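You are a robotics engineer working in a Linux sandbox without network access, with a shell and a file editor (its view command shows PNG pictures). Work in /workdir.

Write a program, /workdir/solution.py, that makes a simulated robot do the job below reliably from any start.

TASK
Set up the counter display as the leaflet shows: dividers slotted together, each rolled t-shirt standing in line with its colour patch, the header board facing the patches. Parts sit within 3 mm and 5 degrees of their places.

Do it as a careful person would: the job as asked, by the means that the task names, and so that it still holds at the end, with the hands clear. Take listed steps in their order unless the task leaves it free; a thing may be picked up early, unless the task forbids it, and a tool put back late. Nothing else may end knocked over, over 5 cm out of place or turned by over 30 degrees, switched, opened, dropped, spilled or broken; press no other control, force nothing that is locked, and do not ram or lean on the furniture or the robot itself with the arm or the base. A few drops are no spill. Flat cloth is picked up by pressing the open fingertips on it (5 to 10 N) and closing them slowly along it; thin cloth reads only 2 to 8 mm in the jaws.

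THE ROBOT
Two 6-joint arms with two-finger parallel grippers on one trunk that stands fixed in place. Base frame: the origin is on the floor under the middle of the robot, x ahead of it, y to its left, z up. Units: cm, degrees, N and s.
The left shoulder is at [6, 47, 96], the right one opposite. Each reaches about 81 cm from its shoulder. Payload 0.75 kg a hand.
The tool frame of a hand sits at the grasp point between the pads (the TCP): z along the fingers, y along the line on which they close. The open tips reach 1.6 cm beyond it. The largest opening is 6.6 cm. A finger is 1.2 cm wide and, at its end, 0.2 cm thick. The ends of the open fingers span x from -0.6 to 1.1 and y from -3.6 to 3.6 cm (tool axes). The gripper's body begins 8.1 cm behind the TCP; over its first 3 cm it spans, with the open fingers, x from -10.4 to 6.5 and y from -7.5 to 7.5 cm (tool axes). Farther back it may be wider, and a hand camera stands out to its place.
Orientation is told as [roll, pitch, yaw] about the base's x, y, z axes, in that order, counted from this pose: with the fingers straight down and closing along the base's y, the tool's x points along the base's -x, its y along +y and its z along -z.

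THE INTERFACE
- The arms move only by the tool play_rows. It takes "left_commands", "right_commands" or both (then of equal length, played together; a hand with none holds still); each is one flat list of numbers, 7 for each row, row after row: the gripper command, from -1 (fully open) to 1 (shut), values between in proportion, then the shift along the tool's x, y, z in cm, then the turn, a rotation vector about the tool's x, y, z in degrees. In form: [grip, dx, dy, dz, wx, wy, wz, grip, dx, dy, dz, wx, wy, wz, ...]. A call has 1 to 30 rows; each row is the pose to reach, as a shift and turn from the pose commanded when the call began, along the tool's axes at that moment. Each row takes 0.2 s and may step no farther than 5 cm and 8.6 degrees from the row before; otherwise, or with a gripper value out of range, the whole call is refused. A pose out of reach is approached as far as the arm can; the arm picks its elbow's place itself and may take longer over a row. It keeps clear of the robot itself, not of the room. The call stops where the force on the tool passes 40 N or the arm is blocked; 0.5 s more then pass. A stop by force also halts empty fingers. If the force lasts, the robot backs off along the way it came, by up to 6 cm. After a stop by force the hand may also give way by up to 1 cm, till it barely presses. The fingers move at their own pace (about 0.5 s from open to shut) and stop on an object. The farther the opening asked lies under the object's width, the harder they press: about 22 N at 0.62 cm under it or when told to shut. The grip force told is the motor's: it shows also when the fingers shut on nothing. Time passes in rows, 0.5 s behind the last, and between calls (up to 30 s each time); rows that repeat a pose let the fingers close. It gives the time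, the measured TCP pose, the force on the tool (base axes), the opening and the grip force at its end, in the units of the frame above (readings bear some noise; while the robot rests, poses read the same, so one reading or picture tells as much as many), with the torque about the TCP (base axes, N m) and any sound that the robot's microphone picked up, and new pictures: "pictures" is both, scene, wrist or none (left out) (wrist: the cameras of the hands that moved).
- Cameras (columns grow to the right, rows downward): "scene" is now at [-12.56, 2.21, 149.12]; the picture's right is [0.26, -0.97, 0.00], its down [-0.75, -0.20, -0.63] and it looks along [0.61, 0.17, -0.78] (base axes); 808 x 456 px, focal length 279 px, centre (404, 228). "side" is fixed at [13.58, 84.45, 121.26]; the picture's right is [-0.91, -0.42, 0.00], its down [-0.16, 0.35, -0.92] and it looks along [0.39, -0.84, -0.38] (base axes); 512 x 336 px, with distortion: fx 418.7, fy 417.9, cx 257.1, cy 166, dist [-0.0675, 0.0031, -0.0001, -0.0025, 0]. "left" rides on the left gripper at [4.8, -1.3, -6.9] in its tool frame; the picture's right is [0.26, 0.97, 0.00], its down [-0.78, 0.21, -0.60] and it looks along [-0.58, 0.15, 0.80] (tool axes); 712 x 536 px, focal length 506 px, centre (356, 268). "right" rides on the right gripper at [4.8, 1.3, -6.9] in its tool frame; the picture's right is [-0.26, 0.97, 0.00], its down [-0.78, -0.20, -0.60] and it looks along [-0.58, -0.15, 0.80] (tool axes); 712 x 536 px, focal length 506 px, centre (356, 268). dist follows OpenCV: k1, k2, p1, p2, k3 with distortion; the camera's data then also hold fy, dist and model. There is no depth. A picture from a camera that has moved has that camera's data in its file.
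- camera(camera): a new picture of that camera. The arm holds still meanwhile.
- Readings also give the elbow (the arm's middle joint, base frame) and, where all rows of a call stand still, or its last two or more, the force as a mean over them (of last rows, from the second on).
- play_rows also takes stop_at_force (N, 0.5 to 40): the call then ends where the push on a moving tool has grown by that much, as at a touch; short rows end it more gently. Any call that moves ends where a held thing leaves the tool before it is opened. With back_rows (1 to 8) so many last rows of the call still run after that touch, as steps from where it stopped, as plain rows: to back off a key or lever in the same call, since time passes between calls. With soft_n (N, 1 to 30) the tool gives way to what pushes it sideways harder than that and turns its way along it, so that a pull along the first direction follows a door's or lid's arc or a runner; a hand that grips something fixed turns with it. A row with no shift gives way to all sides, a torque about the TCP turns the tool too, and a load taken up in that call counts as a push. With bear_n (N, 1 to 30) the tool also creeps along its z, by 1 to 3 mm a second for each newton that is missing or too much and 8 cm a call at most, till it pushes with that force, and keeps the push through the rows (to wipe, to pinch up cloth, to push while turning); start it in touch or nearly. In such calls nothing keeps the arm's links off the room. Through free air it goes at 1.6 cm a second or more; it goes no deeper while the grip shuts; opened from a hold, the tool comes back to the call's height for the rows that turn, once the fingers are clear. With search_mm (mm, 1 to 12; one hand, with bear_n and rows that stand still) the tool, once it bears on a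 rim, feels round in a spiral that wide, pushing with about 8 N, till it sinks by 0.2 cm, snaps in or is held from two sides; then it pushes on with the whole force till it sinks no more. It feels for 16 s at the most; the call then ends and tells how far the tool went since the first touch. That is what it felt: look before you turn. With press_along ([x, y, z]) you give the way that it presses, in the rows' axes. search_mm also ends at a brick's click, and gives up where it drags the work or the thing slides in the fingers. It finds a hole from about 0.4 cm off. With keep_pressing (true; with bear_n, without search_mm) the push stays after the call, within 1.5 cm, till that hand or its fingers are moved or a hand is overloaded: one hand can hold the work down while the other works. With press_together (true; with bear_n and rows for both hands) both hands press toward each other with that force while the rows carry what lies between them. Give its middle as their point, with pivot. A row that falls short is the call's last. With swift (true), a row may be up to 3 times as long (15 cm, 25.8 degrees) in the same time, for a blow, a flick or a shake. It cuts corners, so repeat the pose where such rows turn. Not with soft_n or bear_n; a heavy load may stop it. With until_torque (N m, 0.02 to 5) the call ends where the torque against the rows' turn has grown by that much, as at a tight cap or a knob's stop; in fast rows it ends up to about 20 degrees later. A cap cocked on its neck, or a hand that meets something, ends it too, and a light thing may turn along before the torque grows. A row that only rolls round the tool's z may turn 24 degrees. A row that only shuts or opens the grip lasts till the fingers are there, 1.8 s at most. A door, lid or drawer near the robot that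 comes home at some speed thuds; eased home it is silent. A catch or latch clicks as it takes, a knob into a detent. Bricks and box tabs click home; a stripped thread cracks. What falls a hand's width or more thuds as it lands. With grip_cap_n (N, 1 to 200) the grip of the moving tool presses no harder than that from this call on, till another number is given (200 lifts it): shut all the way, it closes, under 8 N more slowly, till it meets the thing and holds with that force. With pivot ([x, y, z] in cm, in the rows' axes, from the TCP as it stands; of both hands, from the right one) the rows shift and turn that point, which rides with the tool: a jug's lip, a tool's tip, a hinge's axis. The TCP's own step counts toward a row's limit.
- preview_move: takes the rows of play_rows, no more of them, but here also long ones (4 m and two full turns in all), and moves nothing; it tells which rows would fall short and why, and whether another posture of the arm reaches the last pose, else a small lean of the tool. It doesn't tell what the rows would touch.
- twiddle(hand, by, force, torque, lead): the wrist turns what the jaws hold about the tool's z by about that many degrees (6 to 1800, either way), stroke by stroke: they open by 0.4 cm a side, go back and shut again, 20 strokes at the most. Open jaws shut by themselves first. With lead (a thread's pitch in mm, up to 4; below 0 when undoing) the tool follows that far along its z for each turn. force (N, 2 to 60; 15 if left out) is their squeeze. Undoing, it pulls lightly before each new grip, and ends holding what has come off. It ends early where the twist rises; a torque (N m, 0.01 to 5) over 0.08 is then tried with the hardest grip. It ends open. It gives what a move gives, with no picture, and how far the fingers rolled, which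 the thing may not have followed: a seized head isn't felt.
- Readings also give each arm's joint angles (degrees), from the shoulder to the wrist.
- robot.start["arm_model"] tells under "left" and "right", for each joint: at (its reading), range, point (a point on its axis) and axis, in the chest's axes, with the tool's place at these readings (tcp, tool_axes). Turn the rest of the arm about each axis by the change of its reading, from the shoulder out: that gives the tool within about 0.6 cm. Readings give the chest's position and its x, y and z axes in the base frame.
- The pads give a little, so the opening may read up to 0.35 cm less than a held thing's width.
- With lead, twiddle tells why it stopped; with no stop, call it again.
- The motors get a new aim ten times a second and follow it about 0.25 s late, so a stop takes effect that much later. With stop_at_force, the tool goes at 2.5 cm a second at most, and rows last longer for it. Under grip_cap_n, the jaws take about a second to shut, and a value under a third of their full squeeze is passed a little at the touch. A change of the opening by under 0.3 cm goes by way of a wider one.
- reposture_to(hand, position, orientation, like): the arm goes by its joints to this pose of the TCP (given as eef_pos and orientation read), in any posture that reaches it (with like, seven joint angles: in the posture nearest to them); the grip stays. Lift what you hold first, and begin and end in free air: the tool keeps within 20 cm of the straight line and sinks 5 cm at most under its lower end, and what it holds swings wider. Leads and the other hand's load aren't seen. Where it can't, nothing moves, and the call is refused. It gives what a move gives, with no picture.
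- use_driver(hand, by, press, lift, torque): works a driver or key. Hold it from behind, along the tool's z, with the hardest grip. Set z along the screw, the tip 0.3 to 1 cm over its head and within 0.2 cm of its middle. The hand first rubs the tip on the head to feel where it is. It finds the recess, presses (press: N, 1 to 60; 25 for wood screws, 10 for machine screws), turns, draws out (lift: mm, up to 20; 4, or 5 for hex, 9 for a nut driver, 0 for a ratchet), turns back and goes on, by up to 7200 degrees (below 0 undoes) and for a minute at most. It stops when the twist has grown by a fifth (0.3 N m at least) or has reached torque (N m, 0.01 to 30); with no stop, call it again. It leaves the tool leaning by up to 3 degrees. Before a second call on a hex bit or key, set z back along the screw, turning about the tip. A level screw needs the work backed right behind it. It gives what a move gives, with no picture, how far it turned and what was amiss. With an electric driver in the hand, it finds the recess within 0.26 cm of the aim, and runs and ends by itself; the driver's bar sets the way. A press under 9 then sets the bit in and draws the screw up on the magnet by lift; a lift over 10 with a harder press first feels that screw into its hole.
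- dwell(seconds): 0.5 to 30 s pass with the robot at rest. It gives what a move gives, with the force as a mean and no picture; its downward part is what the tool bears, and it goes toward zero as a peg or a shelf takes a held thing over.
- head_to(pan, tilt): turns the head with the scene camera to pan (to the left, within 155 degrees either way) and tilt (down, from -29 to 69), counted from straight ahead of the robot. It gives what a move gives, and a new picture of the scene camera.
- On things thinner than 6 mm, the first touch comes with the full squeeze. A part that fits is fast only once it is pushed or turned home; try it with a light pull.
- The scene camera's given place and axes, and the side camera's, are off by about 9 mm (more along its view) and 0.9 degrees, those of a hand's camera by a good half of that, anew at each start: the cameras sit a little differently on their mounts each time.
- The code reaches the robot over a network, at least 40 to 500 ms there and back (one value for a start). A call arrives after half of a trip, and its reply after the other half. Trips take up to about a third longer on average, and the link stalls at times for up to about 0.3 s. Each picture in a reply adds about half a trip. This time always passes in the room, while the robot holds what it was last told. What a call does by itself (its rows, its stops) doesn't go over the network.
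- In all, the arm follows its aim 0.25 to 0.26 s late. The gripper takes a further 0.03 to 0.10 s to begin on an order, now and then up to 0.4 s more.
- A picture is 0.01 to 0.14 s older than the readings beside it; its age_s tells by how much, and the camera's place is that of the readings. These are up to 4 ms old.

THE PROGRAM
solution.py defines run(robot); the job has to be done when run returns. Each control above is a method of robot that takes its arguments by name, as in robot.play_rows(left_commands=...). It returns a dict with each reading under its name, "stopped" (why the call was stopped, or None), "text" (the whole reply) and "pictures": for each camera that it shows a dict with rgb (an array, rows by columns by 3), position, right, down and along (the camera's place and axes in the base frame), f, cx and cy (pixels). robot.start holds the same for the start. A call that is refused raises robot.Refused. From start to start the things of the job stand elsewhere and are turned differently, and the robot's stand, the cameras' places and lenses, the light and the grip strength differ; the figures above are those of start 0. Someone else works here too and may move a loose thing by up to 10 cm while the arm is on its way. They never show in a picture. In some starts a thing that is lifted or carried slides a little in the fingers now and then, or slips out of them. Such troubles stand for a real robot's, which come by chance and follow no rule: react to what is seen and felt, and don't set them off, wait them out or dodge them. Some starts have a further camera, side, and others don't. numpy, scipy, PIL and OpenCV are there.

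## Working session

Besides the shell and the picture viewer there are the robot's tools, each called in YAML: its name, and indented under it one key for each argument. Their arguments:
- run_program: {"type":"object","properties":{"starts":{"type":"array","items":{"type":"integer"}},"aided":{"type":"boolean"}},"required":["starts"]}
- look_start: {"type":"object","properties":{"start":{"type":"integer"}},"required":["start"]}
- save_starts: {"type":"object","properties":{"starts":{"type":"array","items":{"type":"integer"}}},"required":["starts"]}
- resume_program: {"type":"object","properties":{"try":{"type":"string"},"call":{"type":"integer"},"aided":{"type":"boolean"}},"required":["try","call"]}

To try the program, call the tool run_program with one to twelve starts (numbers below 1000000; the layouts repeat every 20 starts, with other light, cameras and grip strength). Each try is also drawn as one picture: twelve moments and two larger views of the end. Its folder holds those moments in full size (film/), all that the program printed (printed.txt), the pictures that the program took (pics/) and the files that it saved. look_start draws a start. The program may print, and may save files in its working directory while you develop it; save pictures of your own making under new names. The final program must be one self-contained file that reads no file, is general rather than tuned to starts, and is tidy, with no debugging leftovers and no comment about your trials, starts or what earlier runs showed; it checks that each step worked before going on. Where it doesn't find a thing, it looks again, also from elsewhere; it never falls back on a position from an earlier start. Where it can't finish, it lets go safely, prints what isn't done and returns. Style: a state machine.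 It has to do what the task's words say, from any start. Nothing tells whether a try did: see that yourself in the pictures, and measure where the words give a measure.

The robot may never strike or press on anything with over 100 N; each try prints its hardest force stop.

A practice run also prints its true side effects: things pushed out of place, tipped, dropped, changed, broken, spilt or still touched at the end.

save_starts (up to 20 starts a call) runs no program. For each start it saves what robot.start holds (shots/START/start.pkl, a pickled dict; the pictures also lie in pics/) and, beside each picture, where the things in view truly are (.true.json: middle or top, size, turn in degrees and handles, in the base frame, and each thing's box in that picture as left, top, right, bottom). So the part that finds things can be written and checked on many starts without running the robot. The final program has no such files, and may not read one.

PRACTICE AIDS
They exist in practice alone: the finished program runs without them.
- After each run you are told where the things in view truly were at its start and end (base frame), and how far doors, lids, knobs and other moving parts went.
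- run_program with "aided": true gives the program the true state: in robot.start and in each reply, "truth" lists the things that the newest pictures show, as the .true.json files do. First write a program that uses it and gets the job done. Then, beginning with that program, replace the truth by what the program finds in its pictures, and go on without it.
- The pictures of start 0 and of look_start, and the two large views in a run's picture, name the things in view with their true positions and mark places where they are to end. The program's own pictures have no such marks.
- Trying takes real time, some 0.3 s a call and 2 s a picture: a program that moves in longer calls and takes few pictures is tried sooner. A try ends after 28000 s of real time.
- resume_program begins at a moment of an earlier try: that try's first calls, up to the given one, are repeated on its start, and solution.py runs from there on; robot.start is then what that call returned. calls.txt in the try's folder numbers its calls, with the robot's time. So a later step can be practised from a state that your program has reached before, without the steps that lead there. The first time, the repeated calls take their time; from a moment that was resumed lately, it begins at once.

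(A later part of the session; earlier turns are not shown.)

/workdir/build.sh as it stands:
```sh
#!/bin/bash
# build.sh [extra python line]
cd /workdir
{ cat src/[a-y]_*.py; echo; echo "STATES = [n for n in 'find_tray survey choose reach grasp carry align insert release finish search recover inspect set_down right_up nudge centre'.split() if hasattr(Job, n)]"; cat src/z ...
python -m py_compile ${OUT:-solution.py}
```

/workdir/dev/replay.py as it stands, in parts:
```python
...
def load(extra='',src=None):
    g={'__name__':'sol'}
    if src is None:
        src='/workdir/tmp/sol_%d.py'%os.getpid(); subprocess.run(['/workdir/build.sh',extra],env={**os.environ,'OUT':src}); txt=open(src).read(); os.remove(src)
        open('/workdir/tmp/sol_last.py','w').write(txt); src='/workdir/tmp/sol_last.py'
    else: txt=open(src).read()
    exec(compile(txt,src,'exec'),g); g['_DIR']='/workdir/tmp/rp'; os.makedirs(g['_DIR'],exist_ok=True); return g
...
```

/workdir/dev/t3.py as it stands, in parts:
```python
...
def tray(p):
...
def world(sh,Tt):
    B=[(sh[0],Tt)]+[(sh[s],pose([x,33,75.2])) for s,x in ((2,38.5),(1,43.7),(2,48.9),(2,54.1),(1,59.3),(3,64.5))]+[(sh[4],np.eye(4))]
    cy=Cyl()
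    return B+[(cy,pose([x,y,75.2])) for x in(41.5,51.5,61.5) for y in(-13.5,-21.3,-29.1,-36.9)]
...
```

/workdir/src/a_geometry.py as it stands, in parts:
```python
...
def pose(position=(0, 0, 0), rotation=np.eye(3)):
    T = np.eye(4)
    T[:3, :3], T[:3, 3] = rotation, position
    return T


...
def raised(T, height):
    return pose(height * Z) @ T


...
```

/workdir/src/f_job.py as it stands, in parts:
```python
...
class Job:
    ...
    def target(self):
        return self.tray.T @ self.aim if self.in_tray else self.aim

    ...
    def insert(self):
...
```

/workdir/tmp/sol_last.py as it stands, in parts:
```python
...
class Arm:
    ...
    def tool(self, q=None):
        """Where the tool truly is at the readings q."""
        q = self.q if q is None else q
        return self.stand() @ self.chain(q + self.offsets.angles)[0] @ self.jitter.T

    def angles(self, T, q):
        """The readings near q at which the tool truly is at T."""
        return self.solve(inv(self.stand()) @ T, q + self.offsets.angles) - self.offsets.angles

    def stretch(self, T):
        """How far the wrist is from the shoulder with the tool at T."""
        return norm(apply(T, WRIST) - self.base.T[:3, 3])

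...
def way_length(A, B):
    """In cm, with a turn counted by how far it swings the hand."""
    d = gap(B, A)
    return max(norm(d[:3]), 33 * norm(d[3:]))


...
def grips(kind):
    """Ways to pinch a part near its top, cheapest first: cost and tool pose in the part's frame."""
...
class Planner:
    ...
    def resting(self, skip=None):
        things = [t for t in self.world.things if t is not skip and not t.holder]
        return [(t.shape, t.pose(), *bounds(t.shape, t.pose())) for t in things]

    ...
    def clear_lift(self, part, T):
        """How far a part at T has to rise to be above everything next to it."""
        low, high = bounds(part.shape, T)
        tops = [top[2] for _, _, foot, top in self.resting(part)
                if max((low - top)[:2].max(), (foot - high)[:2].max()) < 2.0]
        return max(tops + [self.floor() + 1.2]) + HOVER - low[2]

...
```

```bash
cd /workdir; cat src/f_job.py; cat src/z_debug.py
```

```text
# ---------------------------------------------------------------- the job

# Viewpoints: how far beyond the tray and to the arm's own side of it the hand looks, swing, tilt, roll, distance.
REST_VIEW = (0, 0, 0, 25, 0, 43)
TRAY_VIEWS = [REST_VIEW, (0, 0, -28, 2, 0, 30), (0, 0, 25, 18, 10, 30),
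              (0, 10, -45, 20, -10, 36), (0, 13, 15, -5, 0, 40)]
SUPPLY_VIEWS = [(-4, 28, -40, 5, 0, 38), (-6, 28, 5, -8, 0, 42), (-4, 28, 35, 12, 0, 38)]
FURTHER_VIEWS = [(-14, 20, 0, -5, 0, 40), (-14, 4, -20, 5, 0, 40), (-6, 40, 20, 0, 0, 42), (6, 26, 0, 10, 0, 42)]
WANTED = {'long divider': 2, 'short divider': 3, 'header board': 1, 't-shirt': 12}


def standing(kind):
    """How well the pose of a part is known when it has just been found standing."""
    return spread([0.3, 0.3, 0.05], [0.3, 0.3, 0] if kind == 't-shirt' else [0.5, 0.5, 1])


def hue(tint):
    return np.degrees(np.arctan2(tint[1], tint[0]))


class Job:
    """Each state is a method that does one step and returns the next state, or None at the end."""

    def __init__(self, robot):
        self.robot = robot
        self.arms = [Arm(name, robot.start) for name in ('left', 'right')]
        self.drivers = {arm: Driver(robot, arm, self.arms) for arm in self.arms}
        self.world = World(self.arms)
        self.tray = Thing('tray', np.eye(4))
        self.planner = Planner(self.world, self.tray)
        self.places = leaflet_order()
        self.white, self.patch_hues, self.ground = {}, None, None
        self.place = self.move = self.driver = self.part = None
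        self.troubles = 0

    def run(self, state=None):
        state = state or self.find_tray
        while state:
            try:
                state = state()
            except Stopped:
                state = self.recover

    # ---- helpers

    def viewpoint(self, arm, ahead, aside, *view):
        return self.planner.viewpoint(arm, self.tray.T[:3, 3] + [ahead, arm.side * aside, 6], *view)

    def travel(self, arm, goal, picture=False):
        driver = self.drivers[arm]
        return driver.move(*self.planner.way(arm, goal, max(arm.width, driver.opening), self.load(arm)), picture=picture)

    def load(self, arm):
        return next((t for t in self.world.things if t.holder is arm), None)

    def rest(self, arm):
        goal = self.viewpoint(arm, *REST_VIEW)
        if way_length(arm.tool(), goal) > 3:
            self.travel(arm, goal)
        if self.drivers[arm].opening < OPEN and not self.load(arm):
            self.drivers[arm].grip(OPEN)

    def other(self, arm):
        return next(a for a in self.arms if a is not arm)

    def tint(self, views, points, skip=None):
        """The median colour of these points in the views, against each camera's white."""
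        tints = [view.tints(points[self.world.shown(view, points, skip)]) - self.white.get(view.arm, 0) for view in views]
        tints = np.vstack(tints)
        return np.median(tints, axis=0) if len(tints) else np.zeros(2)

    def label_points(self, ys, half_width):
        grid = product(ys, np.linspace(-half_width, half_width, 3), (-0.4, 0, 0.4))
        return apply(self.tray.T, [(-TRAY_X - 0.05, y + dy, np.mean(PATCH_Z) + dz) for y, dy, dz in grid])

    def column_of(self, views, roll):
        """The column whose patch has this roll's colour; None if it has none of them."""
        top = apply(roll.pose(), np.vstack([roll.shape.ring[::4] * r for r in (0.7, 1.4)]) + (ROLL_HEIGHT + 0.05) * Z)
        tint = self.tint(views, top, roll)
        misses = np.abs(wrap(self.patch_hues - hue(tint)))
        return int(misses.argmin()) if norm(tint) > 0.08 and misses.min() < 35 else None

    def misfit(self, part, target):
        """How far (cm) and by how many degrees a part is from a pose."""
        T, middle = part.pose(), part.shape.height / 2 * Z
        turns = [np.eye(4)] if part.kind == 't-shirt' else [turn(Z, a) for a in alike_turns(part.kind)]
        if part.kind == 't-shirt':
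            angle = np.arccos(min(abs(T[:3, 2] @ target[:3, 2]), 1))
        else:
            angle = min(norm(gap(T, target @ t)[3:]) for t in turns)
        return norm(apply(T, middle) - apply(target, middle)), np.degrees(angle)

    def fits(self, part, place):
        if part.kind != place.kind or part.column != place.column:
            return False
        distance, angle = self.misfit(part, self.tray.T @ place.T)
        return distance < 0.25 and angle < 3.5

    def missing(self, kind):
        return WANTED[kind] - sum(t.kind == kind for t in self.world.things)

    def candidates(self, views, kind):
        """The likeliest parts of a kind that stand where nothing else is known to, with their scores."""
        world, floor, tried = self.world, self.planner.floor(), []
        guesses = world.round_guesses(views, floor) if kind == 't-shirt' else world.straight_guesses(views, kind, floor)
        for part in guesses:
            if len(tried) > 6 + 2 * self.missing(kind):
                return
            if all(norm(part.T[:2, 3] - spot) > 0.7 for spot in tried) and self.planner.room_for(part) > -0.1:
                tried.append(part.T[:2, 3])
                yield world.settle(views, part, standing(kind)), part

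    def detect(self, views):
        """Adds the missing parts that these views show; each one found tells what it hides."""
        world, known = self.world, 0
        while len(world.things) > known:
            known = len(world.things)
            for part in ranked([c for kind in WANTED if self.missing(kind) for c in self.candidates(views, kind)]):
                if not self.missing(part.kind) or self.planner.room_for(part) < 0:
                    continue
                share, count = world.support(views, part)
                if part.kind == 't-shirt':
                    part.column = self.column_of(views, part)
                trace('found', part.kind, part.T[:3, 3], bearing(part.T[:3, 0]), share, count, part.column)
                if share > 0.65 and count > 60 and (part.kind != 't-shirt' or part.column is not None):
                    world.add(part, standing(part.kind))

    def best_tray(self, views, floors, doubt):
        """The pose at which the tray matches these views best, or None."""
        world = self.world
        trays = [tray for floor in floors for tray in world.straight_guesses(views, 'tray', floor)[:6 // len(floors)]]
        trays = ranked([(world.settle(views, tray, doubt), tray) for tray in trays])
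        return next((tray.T for tray in trays if world.support(views, tray)[0] > 0.65), None)

    # ---- states

    def find_tray(self):
        for driver in self.drivers.values():
            driver.anchor()
        for pan in (0, 25, -25):
            view = View(self.robot.head_to(pan=pan, tilt=50)['pictures']['scene'], None, self.arms)
            T = self.best_tray([view], (70, 76, 82), spread([2, 0.8, 2.5], [0, 0, 2]))
            if T is not None:
                self.tray.T = T
                self.world.add(self.tray, spread(2, [0, 0, 1.5]))
                return self.survey
        return None

    def survey(self):
        world, views, supply = self.world, [], []
        for arm in self.arms:
            self.rest(arm)
        for arm in self.arms:
            views += [self.travel(arm, self.viewpoint(arm, *spec), picture=True) for spec in TRAY_VIEWS]
            world.calibrate(views[-len(TRAY_VIEWS):], self.tray)
            for spec in SUPPLY_VIEWS:
                views.append(self.travel(arm, self.viewpoint(arm, *spec), picture=True))
                world.absorb(views[-1], [self.tray], enough=0.68)
            supply += views[-len(SUPPLY_VIEWS):]
            self.rest(arm)
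        for arm in self.arms:
            own = [view for view in views if view.arm is arm]
            self.white[arm] = self.tint(own, self.label_points(PITCH * np.arange(-1, 2), 0.3))
        self.patch_hues = np.array([hue(self.tint(views, self.label_points([y], 1.3))) for y in COLUMNS])
        self.detect(supply)
        world.belief.reset(self.tray, spread(0, 0))
        for arm in self.arms:
            arm.doubt(world.belief, 2.0)
        world.refine(views)
        self.ground = ConvexHull(np.vstack([apply(t.T, t.shape.corners)[:, :2] for t in world.things])).equations
        return self.search if any(map(self.missing, WANTED)) else self.choose

    def locate_tray(self, views):
        """Finds the tray anew on the counter, and with it what it holds."""
        world, tray, things = self.world, self.tray, self.world.things
        world.things = [t for t in things if t is not tray and not t.tray]
        T = self.best_tray(views, [self.planner.floor()], spread([0.5, 0.5, 0], [0, 0, 2]))
        world.things = things
        if T is not None:
            tray.T = T
            world.belief.reset(tray, spread([0.2, 0.2, 0], [0, 0, 0.6]))

    def search(self):
        """Looks the counter over, forgets what is no longer where it was, and finds what is missing."""
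        world, views = self.world, []
        self.troubles += 1
        if self.troubles > 3:
            return self.finish
        for arm in self.arms:
            self.rest(arm)
        self.robot.head_to(pan=0, tilt=50)
        for arm in self.arms:
            for spec in TRAY_VIEWS[:3] + SUPPLY_VIEWS + FURTHER_VIEWS:
                views.append(self.travel(arm, self.viewpoint(arm, *spec), picture=True))
                world.belief.widen(self.tray, spread([0.08, 0.08, 0], [0, 0, 0.25]))
                share, count = world.absorb(views[-1], [self.tray]).get(self.tray, (0, 0))
                if share < 0.55 and spec in TRAY_VIEWS:
                    self.locate_tray(views[-1:])
                    world.absorb(views[-1], [self.tray])
            self.rest(arm)
        for thing in world.things[1:]:
            share, count = world.support(views, thing)
            trace('check', thing.kind, thing.pose()[:3, 3], share, count)
            if share < 0.5 and count > 100 and not thing.holder:
                world.things.remove(thing)
        self.detect(views)
        if self.part and self.part.holder and self.part in world.things:
            return self.carry
        return self.finish if any(map(self.missing, WANTED)) else self.choose

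    def holds(self):
        """Whether the jaws are as far apart as the part is thick."""
        thickness = 2 * ROLL_RADIUS if self.part.kind == 't-shirt' else BOARD
        return -0.2 - thickness / 15 < self.move.arm.width - thickness < 0.3

    def recover(self):
        """After a stop or a miss: gets clear, and goes on with the part if the hand still has it."""
        arm, part = self.move.arm, self.part
        self.troubles += 0.3
        if self.troubles > 4:
            return None
        for a in self.arms:
            self.drivers[a].look()
        trace('recover', arm.width)
        if part.holder and self.holds():
            self.driver.move(raised(arm.tool(), self.planner.clear_lift(part, part.pose())), pace=0.5)
            return self.carry
        if part.holder:
            self.world.things.remove(part)
        self.driver.grip(OPEN if part.kind == 't-shirt' else 2.6)
        self.driver.move(arm.tool() @ BACK, pace=1.0)
        return self.search

    def choose(self):
        things = self.world.things
        empty = [place for place in self.places if not any(self.fits(t, place) for t in things)]
        if not empty:
            return self.finish
        place = self.place = empty[0]
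        place.tries += 1
        if place.tries > 5:
            return self.finish
        parts = [t for t in things if (t.kind, t.column) == (place.kind, place.column)
                 and not any(self.fits(t, p) for p in self.places)]
        target = self.tray.T @ place.T
        astray = [t for t in parts if self.misfit(t, target)[0] < 3]
        self.move = self.planner.cheapest(astray or parts, target)
        if not self.move and parts and place.kind == 't-shirt':
            self.move = self.planner.cheapest(parts, self.planner.relay_spot(parts[0], self.ground))
        if not self.move:
            return self.finish
        self.part, self.driver = self.move.part, self.drivers[self.move.arm]
        self.variant = inv(self.part.pose()) @ self.move.source
        self.in_tray = self.move.target[2, 3] > self.planner.floor() + 0.3
        self.aim = inv(self.tray.T) @ self.move.target if self.in_tray else self.move.target
        return self.reach

    def reach(self):
        arm, part = self.move.arm, self.part
        self.rest(self.other(arm))
        self.driver.opening = approach_width(part.kind)
        view = self.travel(arm, self.move.source @ self.move.grip @ BACK, picture=True)
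        self.world.belief.widen(part, 0.2 * standing(part.kind))
        if self.world.absorb(view, [part]).get(part, (0, 0))[0] < 0.55:
            return self.search
        return self.grasp

    def grasp(self):
        arm, part, driver = self.move.arm, self.part, self.driver
        source = part.pose() @ self.variant
        goal = source @ self.move.grip
        lift = self.planner.clear_lift(part, source)
        driver.move(goal, pace=1.2)
        driver.settle(goal, 0.22 if part.kind == 't-shirt' else 0.15)
        part.put(source, holder=arm)
        driver.grip(0)
        if not self.holds():
            return self.recover
        part.T = pose(-Y * apply(part.T, inv(part.T)[:3, 3] * Z)[1]) @ part.T
        self.world.belief.reset(part, spread([0.05, 0.05, 0.05], [0.6, 0.6, 0 if part.kind == 't-shirt' else 0.6]))
        driver.move(raised(goal, lift), pace=1.2)
        return self.carry

    def doubt_hold(self, covariance):
        part = self.part
        into_part = adjoint(inv(part.T) @ pose([0.3, 0, 1.1]))
        covariance = into_part @ covariance @ into_part.T
        if part.kind == 't-shirt':
            covariance[5] = covariance[:, 5] = 0
        self.world.belief.widen(part, covariance)

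    def target(self):
        return self.tray.T @ self.aim if self.in_tray else self.aim

    def over_target(self, height):
        return raised(self.target(), height) @ inv(self.part.T)

    def watch(self, *arms, slide=1.0):
        """Looks at the held part and the tray, either of which may have shifted. Returns whether both show."""
        self.doubt_hold(spread([0.2 * slide, 0.02, 0.2 * slide], [0.3, 2 * slide, 0.3]))
        self.world.belief.widen(self.tray, spread([0.08, 0.08, 0], [0, 0, 0.25]))
        seen = [self.world.absorb(self.drivers[arm].look(), [self.tray, self.part]) for arm in arms][0]
        return all(seen.get(thing, (0, 0))[0] >= 0.55 for thing in (self.tray, self.part))

    def carry(self):
        self.hover = self.planner.clear_lift(self.part, self.target())
        self.travel(self.move.arm, self.over_target(self.hover))
        return self.align

    def align(self):
        arm = self.move.arm
        if not self.holds():
            return self.recover
        if any(self.watch(self.other(arm), arm, slide=slide) for slide in (2, 6)):
            return self.insert
        return self.search

    def insert(self):
        driver, arm, part = self.driver, self.move.arm, self.part
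        entry = TRAY_HEIGHT - TRAY_FLOOR if self.in_tray else 0
        driver.move(self.over_target(entry + 0.6), pace=0.8)
        if self.in_tray:
            driver.settle(self.over_target(entry + 0.6), 0.18 if part.kind == 't-shirt' else 0.1)
        if part.kind == 't-shirt':
            stages = [(entry - 1.2, 0.4, 0), (-0.1, 0.6, 0)] if self.in_tray else [(-0.1, 0.3, 0)]
        else:
            stages = [(entry - 0.9, 0.075, 0.17), (entry - 2.4, 0.15, 0.12), (1.5, 0.18, 0.12), (-0.05, 0.18, 0.12)]
        for height, pace, sway in stages:
            driver.move(self.over_target(height), pace=pace, sway=sway)
            e = gap(arm.tool(), self.over_target(height))
            seen = self.watch(self.other(arm))
            miss = gap(part.pose(), raised(self.target(), height))
            trace('down', height, seen, 'tool', _dg(e), 'part', _dg(miss), 'tray', self.tray.T[:3, 3], bearing(self.tray.T[:3, 0]), 'w', arm.width)
            lag = miss[2] + norm(miss[3:5]) * part.shape.length / 2
            if lag > 0.7:
                self.place.tries += 1
                if self.place.tries > 4:
                    return self.finish
                driver.move(raised(arm.tool(), self.hover - height), pace=0.4, sway=0.12)
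                return self.align
        return self.centre if part.kind == 't-shirt' and self.in_tray else self.release

    def centre(self):
        """Lifts a roll a little and sets it down again till it is in the middle of its cell."""
        shift = np.zeros(3)
        for _ in range(3):
            miss = gap(self.part.pose(), self.target())[:3] * [1, 1, 0]
            trace('centre', miss)
            if norm(miss) < 0.13:
                break
            shift -= 0.6 * miss
            self.driver.move(*[pose(shift) @ self.over_target(height) for height in (1.2, -0.1)], pace=0.5)
        return self.release

    def release(self):
        arm, part, driver = self.move.arm, self.part, self.driver
        part.put(part.pose(), tray=self.tray if self.in_tray else None)
        self.world.belief.reset(part, spread(0.15, [1, 1, 0 if part.kind == 't-shirt' else 1]))
        driver.grip(release_width(part.kind))
        driver.move(arm.tool() @ pose(-3.5 * Z), pace=0.8)
        driver.opening = approach_width(part.kind)
        view = driver.move(arm.tool() @ pose(-5.5 * Z), picture=True)
        self.world.belief.widen(self.tray, spread([0.08, 0.08, 0], [0, 0, 0.25]))
        seen = [self.world.absorb(v, [self.tray, part]).get(part, (0, 0)) for v in (self.drivers[self.other(arm)].look(), view)]
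        trace('placed', part.kind, seen, self.misfit(part, self.target()), _dg(gap(part.pose(), self.target())))
        return self.choose

    def finish(self):
        return None


def run(robot):
    Job(robot).run()


# ---- development only
import pickle as _pk, time as _tm, os as _os, traceback as _tb
_LOG = []
_OUT = []
_DIR = '.'
STOP_AFTER = None
def _fmt(a):
    if isinstance(a, (float, np.floating)): return '%.2f' % a
    if isinstance(a, (np.ndarray, list, tuple)): return '[' + ' '.join(_fmt(x) for x in a) + ']'
    return str(a)
def trace(*a):
    _OUT.append('%3d ' % len(_LOG) + ' '.join(_fmt(x) for x in a))
def _dg(d): return np.r_[d[:3], np.degrees(d[3:])]
def _name(t): return t.kind[:2] + ('' if t.column is None else str(t.column)) + ('*' if t.holder else '')
def draw(world, view, things=None, s=1, hands=False):
    im = cv2.resize(view.rgb[:, :, ::-1].copy(), None, fx=s, fy=s, interpolation=cv2.INTER_CUBIC)
    def dot(p, c): cv2.circle(im, tuple(np.round(((p + .5) * s - .5) * 16).astype(int)), 14, c, -1, cv2.LINE_AA, 4)
    for t in things or world.things:
        u, n, _ = view.slopes(*world.outline(view, t)); d = view.edge_distance(u, n)
        for p, k in zip(u, d): dot(p, (0, 255, 0) if k < 1.5 else (0, 0, 255))
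    if hands:
        for a in world.arms:
            for sh in [finger_shape(view.widths[a])] + [a.body] * (a is not view.arm):
                l = apply(inv(view.camera()) @ a.tool(view.q[a]), sh.skin)
                for p in view.pixels(l[l[:, 2] > 1]):
                    if np.abs(p).max() < 2000: dot(p, (255, 255, 0))
    return cv2.rotate(im, cv2.ROTATE_180) if view.arm else im
_absorb = World.absorb
_vinit = View.__init__
def _vi(self, *a): _vinit(self, *a); self.call = len(_LOG)
View.__init__ = _vi
def _abs(self, view, first=(), **k):
    t0 = _tm.process_time(); c0 = view.camera(); p0 = [t.T for t in first]
    seen = _absorb(self, view, first, **k)
    trace(' look', view.call, view.arm.name[0], 'cam %.2f' % norm(gap(view.camera(), c0)[:3]), ' '.join('%s:%.2f/%d' % (_name(t), *seen[t]) for t in seen if t in first or seen[t][0] < .62 or t.kind == 'tray'),
          *[_dg(gap(t.T, p)) for t, p in zip(first, p0) if t.kind != 'tray' or norm(gap(t.T, p)) > 0.05], '%.1fs' % (_tm.process_time() - t0))
    _os.makedirs(_DIR + '/ov', exist_ok=True)
    cv2.imwrite(_DIR + '/ov/%03d.jpg' % view.call, draw(self, view, hands=True), [1, 88])
    return seen
World.absorb = _abs
class _Rec:
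    def __init__(s, r): s.r = r; s.start = r.start; s.Refused = r.Refused
    def __getattr__(s, n):
        def f(**k):
            rep = getattr(s.r, n)(**k)
            _LOG.append((n, k, {**rep, 'pictures': {c: {a: b for a, b in p.items() if a != 'rgb'} for c, p in (rep.get('pictures') or {}).items()}}))
            if rep.get('stopped'): trace('STOPPED', rep['stopped'])
            return rep
        return f
SAVE_AT = ('choose', 'align', 'search')
RESUME = None
def _save(job, state, path):
    class P(_pk.Pickler):
        def persistent_id(s, o):
            if isinstance(o, _Rec): return ('robot',)
            if isinstance(o, View): return ('none',)
            if isinstance(o, type) and globals().get(o.__name__) is o and o is not Rotation: return ('class', o.__name__)
            for k, v in SHAPES.items():
                if o is v: return ('shape', k)
    with open(path, 'wb') as f: P(f).dump((job, state))
def _load(path, rec):
    class U(_pk.Unpickler):
        def persistent_load(s, p): return rec if p[0] == 'robot' else None if p[0] == 'none' else globals()[p[1]] if p[0] == 'class' else SHAPES[p[1]]
    return U(open(path, 'rb')).load()
def _wrap(name):
    f = getattr(Job, name)
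    def g(self, *a, **k):
        if name in SAVE_AT and _DIR == '.':
            _os.makedirs('st', exist_ok=True); _save(self, name, 'st/%03d.pkl' % len(_LOG))
        nx = f(self, *a, **k)
        if name == 'choose' and self.move:
            m = self.move; tl = [T @ m.grip for T in (m.source, m.target)]
            trace('== plan', m.arm.name, _name(m.part), m.source[:3, 3], '->', m.target[:3, 3], 'cost', m.cost, 'tilt %.0f' % np.degrees(np.arccos(-m.grip[2, 2])), 'grip', m.grip[:3, 3], 'yaw', [bearing(np.cross(T[:3, 1], Z)) for T in tl], 'str', [m.arm.stretch(T) for T in tl])
        elif name not in ('reach', 'align', 'release'):
            trace(name, '->', getattr(nx, '__name__', None), 't=%.0f' % _LOG[-1][2].get('time_s', 0), *(['w', self.move.arm.width] if self.move else []))
        if STOP_AFTER and STOP_AFTER(self, name): return None
        return nx
    g.__name__ = name
    setattr(Job, name, g)
for _n in STATES: _wrap(_n)
def run(robot):
    global JOB
    rec = _Rec(robot)
    if RESUME:
        job, state = _load(RESUME, rec); JOB = job; _LOG.extend([('old', {}, {'pictures': {}})] * int(RESUME.split('/')[-1][:-4]))
        for k, v in vars(Job(rec) if set(robot.start.get('pictures', ())) >= {'left', 'right'} and 'arm_model' in robot.start else job).items(): vars(job).setdefault(k, v)
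    else: job = JOB = Job(rec); state = None
    try: job.run(getattr(job, state)) if state else job.run()
    except Exception: trace(_tb.format_exc()); print(_tb.format_exc()[-600:])
    for t in job.world.things: trace('end', _name(t), t.pose()[:3, 3], bearing(t.pose()[:3, 0]))
    if _DIR == '.': _pk.dump((robot.start, _LOG), open('log.pkl', 'wb'))
    open(_DIR + '/trace.txt', 'w').write('\n'.join(_OUT) + '\n')
    print('calls', len(_LOG), 'done', sum(any(job.fits(t, p) for t in job.world.things) for p in job.places), 'cpu %.0f' % _tm.process_time())
```

View /workdir/start0/pics/000_scene.png

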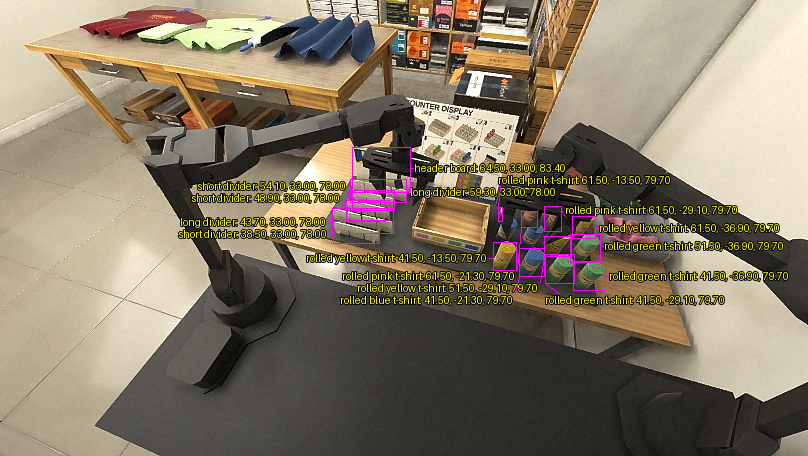

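```bash
cd /workdir; ls runs; ls runs/009*/ | head -40; du -sh runs; df -h . | tail -1; cat dev/v2.py dev/sub.py dev/cal.py; free -m
```

```text
002_start2
003_start2
004_start2
005_start2
005_start6
006_start16
006_start6
006_start7
006_start8
007_start0
008_start0
008_start1
008_start2
008_start3
009_start24
009_start25
009_start26
009_start27
009_start28
009_start29
009_start30
009_start31
009_start32
009_start33
009_start34
009_start35
runs/009_start24/:
calls.txt
film
film.png
log.pkl
ov
pics
printed.txt
solution.py
st
trace.txt

runs/009_start25/:
calls.txt
film
film.png
log.pkl
ov
pics
printed.txt
solution.py
st
trace.txt

runs/009_start26/:
calls.txt
film
film.png
log.pkl
ov
pics
printed.txt
solution.py
st
trace.txt

runs/009_start27/:
calls.txt
film
film.png
2.1G	runs
/dev/vda        252G  3.9G   78G   5% /
import sys,glob; sys.path.insert(0,'/workdir/dev')
from replay import *
g=load()
globals().update({k:v for k,v in g.items() if not k.startswith('__')})
import __main__
for s in (24,25,27,32,33,35):
    fs=sorted(glob.glob(f'runs/009_start{s}/st/*.pkl'))
    for f in fs[::-1]:
        job,state=g['_load'](f,None)
        part=[t for t in job.world.things if t.kind=='header board'][0]
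        if state=='choose' and not part.tray: break
    pl=job.planner; arm=job.arms[0]; target=job.tray.T@job.places[-1].T; source=part.pose()
    obst=pl.resting(part); rows=[]
    lt,ls=pl.clear_lift(part,target),pl.clear_lift(part,source)
    for cost,grip in grips(part.kind):
        st=[arm.stretch(target@grip),arm.stretch(raised(target@grip,lt)),arm.stretch(source@grip),arm.stretch(raised(source@grip,ls))]
        rows.append((max(st),cost,np.degrees(np.arccos(-grip[2,2])),*grip[1:3,3],*st))
    rows.sort(); print(s,f,lt,ls); print(np.array(rows[:3]))
    ok=[r for r in rows if r[0]<REACH]; print(len(ok))
A,B,C,D,E,F=['/workdir/src/'+n for n in 'a_geometry.py b_arm.py c_vision.py d_motion.py e_plan.py f_job.py'.split()]
Z='/workdir/src/z_debug.py'
def sub(f,a,b,n=1):
    s=open(f).read(); assert s.count(a)>=1,(f,a); open(f,'w').write(s.replace(a,b) if n==0 else s.replace(a,b,n))
def between(f,a,b,new):
    s=open(f).read(); i=s.index(a); j=s.index(b,i+1) if b else len(s); open(f,'w').write(s[:i]+new+s[j:])
import sys,glob,time; sys.path.insert(0,'/workdir/dev')
from replay import *
TRUE={'long divider':[(43.7,33),(59.3,33)],'short divider':[(38.5,33),(48.9,33),(54.1,33)],'header board':[(64.5,33)],'t-shirt':[(x,y) for x in (41.5,51.5,61.5) for y in (-13.5,-21.3,-29.1,-36.9)]}
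class Loose(Fake):
    """Serves the recorded pictures in order, whatever is commanded."""
    def __init__(s,d):
        Fake.__init__(s,d); s.q={c:[i+1 for i,l in enumerate(s.log) if c in l[2]['pictures']] for c in ('left','right','scene')}; s.last=1
    def head_to(s,**k): s.last=s.q['scene'].pop(0); return s.reply(s.last)
    def reposture_to(s,**k): return {**s.log[s.last-1][2],'pictures':{}}
    def play_rows(s,**k):
        if k.get('pictures')=='wrist':
            c='left' if 'left_commands' in k else 'right'; s.last=s.q[c].pop(0); return s.reply(s.last)
        return {**s.log[s.last-1][2],'pictures':{}}
def bench(d,seed=0,extra='',verbose=False):
    g=load(extra); t0=time.process_time()
    job=g['Job'](g['_Rec'](Loose(d))); job.world.random=np.random.default_rng(seed)
    g['World'].absorb=g['_abs'] if verbose else g['_absorb']
    views=[]; V=g['View']; vi=V.__init__
    def keep(self,*a): vi(self,*a); views.append(self)
    V.__init__=keep
    g['Job'].rest=lambda s,a:None
    st=job.find_tray()
    while st.__name__ not in ('choose','search','finish'): st=st()
    w=job.world; errs={}
    for t in w.things[1:]:
        p=(g['inv'](job.tray.T)@t.pose())[:3,3]+[51.5,4,0]
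        e=min((p-[x,y,0] for x,y in TRUE[t.kind]),key=np.linalg.norm); errs.setdefault(t.kind=='t-shirt',[]).append(np.linalg.norm(e))
    out=f"{d[5:]} n={len(w.things)-1} boards {np.max(errs.get(False,[9])):.2f} shirts {np.max(errs.get(True,[9])):.2f}"
    for arm in job.arms:
        own=[v for v in views if v.arm is arm]; sup=np.array([w.support([v],t) for v in own for t in w.things])
        e=g['SHAPES']['fingers'].edges; fs=[]
        for v in own:
            u,n,_=v.slopes(arm.tool(v.q[arm]),e[:,0],e[:,1]); k=v.inside(u); fs.append((v.edge_distance(u,n)[k]<1.5).mean())
        out+=f" | {arm.name[0]} sup {sup[:,0]@sup[:,1]/sup[:,1].sum():.3f} fing {np.mean(fs):.2f} off {np.degrees(arm.offsets.angles).round(1)} mount {arm.mount.T[:3,3].round(2)}"
    out+=''.join('\n     '+l for l in g['_OUT'] if 'best of' in l)
    return out+f" {time.process_time()-t0:.0f}s",g,job,views
def one(a):
    try: return bench(*a)[0]
    except Exception as e:
        import traceback; return str(a)+traceback.format_exc()[-700:]
if __name__=='__main__':
    from multiprocessing import Pool
    ds=[os.path.dirname(f) for p in sys.argv[2:] for f in sorted(glob.glob(f'runs/{p}/log.pkl'))]
    with Pool(2,maxtasksperchild=1) as p:
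        for r in p.imap(one,[(d,int(sys.argv[1])) for d in ds]): print(r,flush=True)
               total        used        free      shared  buff/cache   available
Mem:            3984         332        3315          13         567        3652
Swap:              0           0           0
```

```bash
cd /workdir; cat dev/replay.py; cat > dev/v3.py <<'EOF'
import sys,glob; sys.path.insert(0,'/workdir/dev')
from replay import *
g=load()
globals().update({k:v for k,v in g.items() if not k.startswith('__')})
for s in (24,25,27,32,33,35):
    fs=sorted(glob.glob(f'runs/009_start{s}/st/*.pkl'))
    for f in fs[::-1]:
        job,state=g['_load'](f,None)
        part=[t for t in job.world.things if t.kind=='header board'][0]
        if state=='choose' and not part.tray: break
    pl=job.planner; arm=job.arms[0]; target=job.tray.T@job.places[-1].T; source=part.pose()
    if s==24: print(arm.points, arm.axes, np.degrees(arm.zero))
    obst=pl.resting(part); rows=[]
    lt,ls=pl.clear_lift(part,target),pl.clear_lift(part,source)
    for cost,grip in grips(part.kind):
        Ts=[target@grip,raised(target@grip,lt),source@grip,raised(source@grip,ls)]
        st=[arm.stretch(T) for T in Ts]
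        if max(st)>60.8: continue
        qs=[arm.angles(T,arm.zero) for T in Ts]
        res=max(way_length(arm.tool(q),T) for q,T in zip(qs,Ts)); qs=np.degrees(qs)
        rows.append((max(st),res,cost,np.degrees(np.arccos(-grip[2,2])),*grip[1:3,3],*qs[:,1],*qs[:,2]))
    rows=np.array(sorted(rows)); ok=rows[(rows[:,1]<0.05)&(rows[:,6:10].max(1)<69)]
    print(s,'lifts %.1f %.1f'%(lt,ls),'src',source[:3,3].round(1),'base',arm.base.T[:3,3].round(1),'off',np.degrees(arm.offsets.angles).round(1),len(rows),len(ok)); print(ok[np.argsort(-ok[:,10:].min(1))[:3]].round(1))
EOF
python dev/v3.py
```

```text
import sys,pickle,os,cv2,subprocess,numpy as np
sys.path[:0]=['/workdir/tmp']
np.set_printoptions(precision=2,suppress=True,linewidth=220)
def picfiles(d,log=None):
    import glob
    log=log or pickle.load(open(d+'/log.pkl','rb'))[1]; out={}
    for c in ('left','right','scene','side'):
        fs=sorted(glob.glob(f'{d}/pics/*_{c}.png'),key=lambda f:int(os.path.basename(f).split('_')[0]))
        calls=[i+1 for i,l in enumerate(log) if c in l[2]['pictures']]
        out.update({(i,c):f for i,f in zip(calls[::-1],fs[::-1])})
    return out
class End(BaseException): pass
class Fake:
    class Refused(Exception): pass
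    def __init__(s,d,upto=None): s.d=d; s.start,s.log=pickle.load(open(d+'/log.pkl','rb')); s.i=0; s.upto=upto or len(s.log); s.files=picfiles(d,s.log)
    def reply(s,i):
        r=dict(s.log[i-1][2]); r['pictures']={c:{**p,'rgb':cv2.imread(s.files[i,c])[:,:,::-1]} for c,p in r['pictures'].items()}; return r
    def __getattr__(s,n):
        def f(**k):
            if s.i>=s.upto: raise End()
            s.i+=1; o=s.log[s.i-1]
            if o[0]!=n or set(o[1])!=set(k) or o[1].get('pictures')!=k.get('pictures'): print('diverged at',s.i,n,list(k),o[0],list(o[1])); raise End()
            return s.reply(s.i)
        return f
def load(extra='',src=None):
    g={'__name__':'sol'}
    if src is None:
        src='/workdir/tmp/sol_%d.py'%os.getpid(); subprocess.run(['/workdir/build.sh',extra],env={**os.environ,'OUT':src}); txt=open(src).read(); os.remove(src)
        open('/workdir/tmp/sol_last.py','w').write(txt); src='/workdir/tmp/sol_last.py'
    else: txt=open(src).read()
    exec(compile(txt,src,'exec'),g); g['_DIR']='/workdir/tmp/rp'; os.makedirs(g['_DIR'],exist_ok=True); return g
def replay(d,upto=None,extra='',src=None):
    g=load(extra,src); f=Fake(d,upto)
    try: g['run'](f)
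    except End: pass
    return g,f
if __name__=='__main__':
    g,f=replay(sys.argv[1],int(sys.argv[2]) if len(sys.argv)>2 else None); print('\n'.join(g['_OUT']))
[[  5.99  46.98  91.23]
 [  5.99  46.98  96.03]
 [ 13.38  33.85 122.65]
 [ 23.15  16.47 124.21]
 [ 28.04   7.78 125.  ]
 [ 27.91   7.98 114.52]] [[ 0.    0.   -1.  ]
 [ 0.87  0.49  0.  ]
 [ 0.87  0.49  0.  ]
 [-0.49  0.87 -0.08]
 [ 0.87  0.49 -0.  ]
 [ 0.01 -0.02  1.  ]] [60.65 18.29 67.22  0.06 95.76 60.37]
24 lifts 10.4 2.7 src [64.5 33.1 75.2] base [ 5.4 46.8 96. ] off [ 0.1 -0.1 -0.6 -1.4 -1.  -1.6] 84 54
[[59.8  0.   3.5 65.   2.9 15.6 58.6 55.4 64.9 63.4 44.2 30.6 32.9 30.6]
 [59.8  0.   3.6 65.   3.4 15.6 58.  54.4 65.2 63.8 45.5 32.6 32.2 29.8]
 [59.9  0.   4.6 65.   3.4 16.1 57.6 54.5 64.9 63.6 45.2 31.3 31.9 29.2]]
25 lifts 10.4 2.7 src [64.8 32.7 75. ] base [ 5.8 46.8 95.8] off [-0.1  0.1 -0.2  0.6 -1.1 -2.5] 86 55
[[59.7  0.   3.5 65.   2.9 15.6 58.6 55.3 64.8 63.3 44.  30.5 32.8 30.5]
 [59.8  0.   3.6 65.   3.4 15.6 58.  54.3 65.1 63.7 45.3 32.5 32.2 29.8]
 [59.9  0.   4.6 65.   3.4 16.1 57.6 54.5 64.8 63.5 45.  31.2 31.9 29.2]]
27 lifts 10.4 2.7 src [64.7 33.3 74.9] base [ 5.6 47.2 95.7] off [ 0.2 -0.1  0.2 -1.5 -2.1  3.7] 77 48
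[[59.8  0.   3.5 65.   2.9 15.6 59.  55.8 65.5 64.  43.2 29.6 31.5 29.2]
 [59.9  0.   3.6 65.   3.4 15.6 58.4 54.7 65.8 64.4 44.5 31.6 30.9 28.4]
 [59.9  0.   4.5 65.   2.9 16.1 58.6 56.  65.1 63.9 43.  28.1 31.2 28.5]]
32 lifts 10.4 2.7 src [64.8 33.  75.3] base [ 6.  46.9 96.2] off [ 0.1 -0.5  0.3 -1.  -1.3  0. ] 116 83
[[59.5  0.   3.5 65.   2.9 15.6 58.3 54.6 64.1 62.5 44.8 32.  34.5 32.4]
 [59.6  0.   3.6 65.   3.4 15.6 57.7 53.7 64.4 62.8 46.  33.8 33.9 31.8]
 [59.6  0.   4.6 65.   3.4 16.1 57.4 53.8 64.  62.6 45.7 32.6 33.6 31.3]]
33 lifts 10.4 2.7 src [64.7 32.4 74.8] base [ 6.3 47.1 95.7] off [-0.1  0.3  0.1  2.5 -0.3  2.1] 125 115
[[59.3  0.   3.6 65.   3.4 15.6 57.4 53.3 62.9 61.2 46.6 34.7 36.7 34.8]
 [59.4  0.   3.8 65.   3.9 15.6 56.8 52.4 63.1 61.5 47.8 36.3 36.2 34.2]
 [59.4  0.   4.8 65.   3.9 16.1 56.5 52.5 62.8 61.3 47.5 35.3 35.9 33.7]]
35 lifts 10.4 2.7 src [64.6 32.9 75. ] base [ 6.3 46.7 95.9] off [ 0.2  0.3  0.1 -1.7  0.9  2.1] 150 140
[[59.   0.   3.5 65.   2.9 15.6 56.2 51.6 61.7 59.9 48.6 37.6 39.  37.3]
 [59.1  0.   3.6 65.   3.4 15.6 55.7 50.8 62.  60.2 49.7 39.  38.5 36.8]
 [59.1  0.   4.5 65.   2.9 16.1 55.8 51.6 61.3 59.7 48.4 36.5 38.8 36.9]]
```

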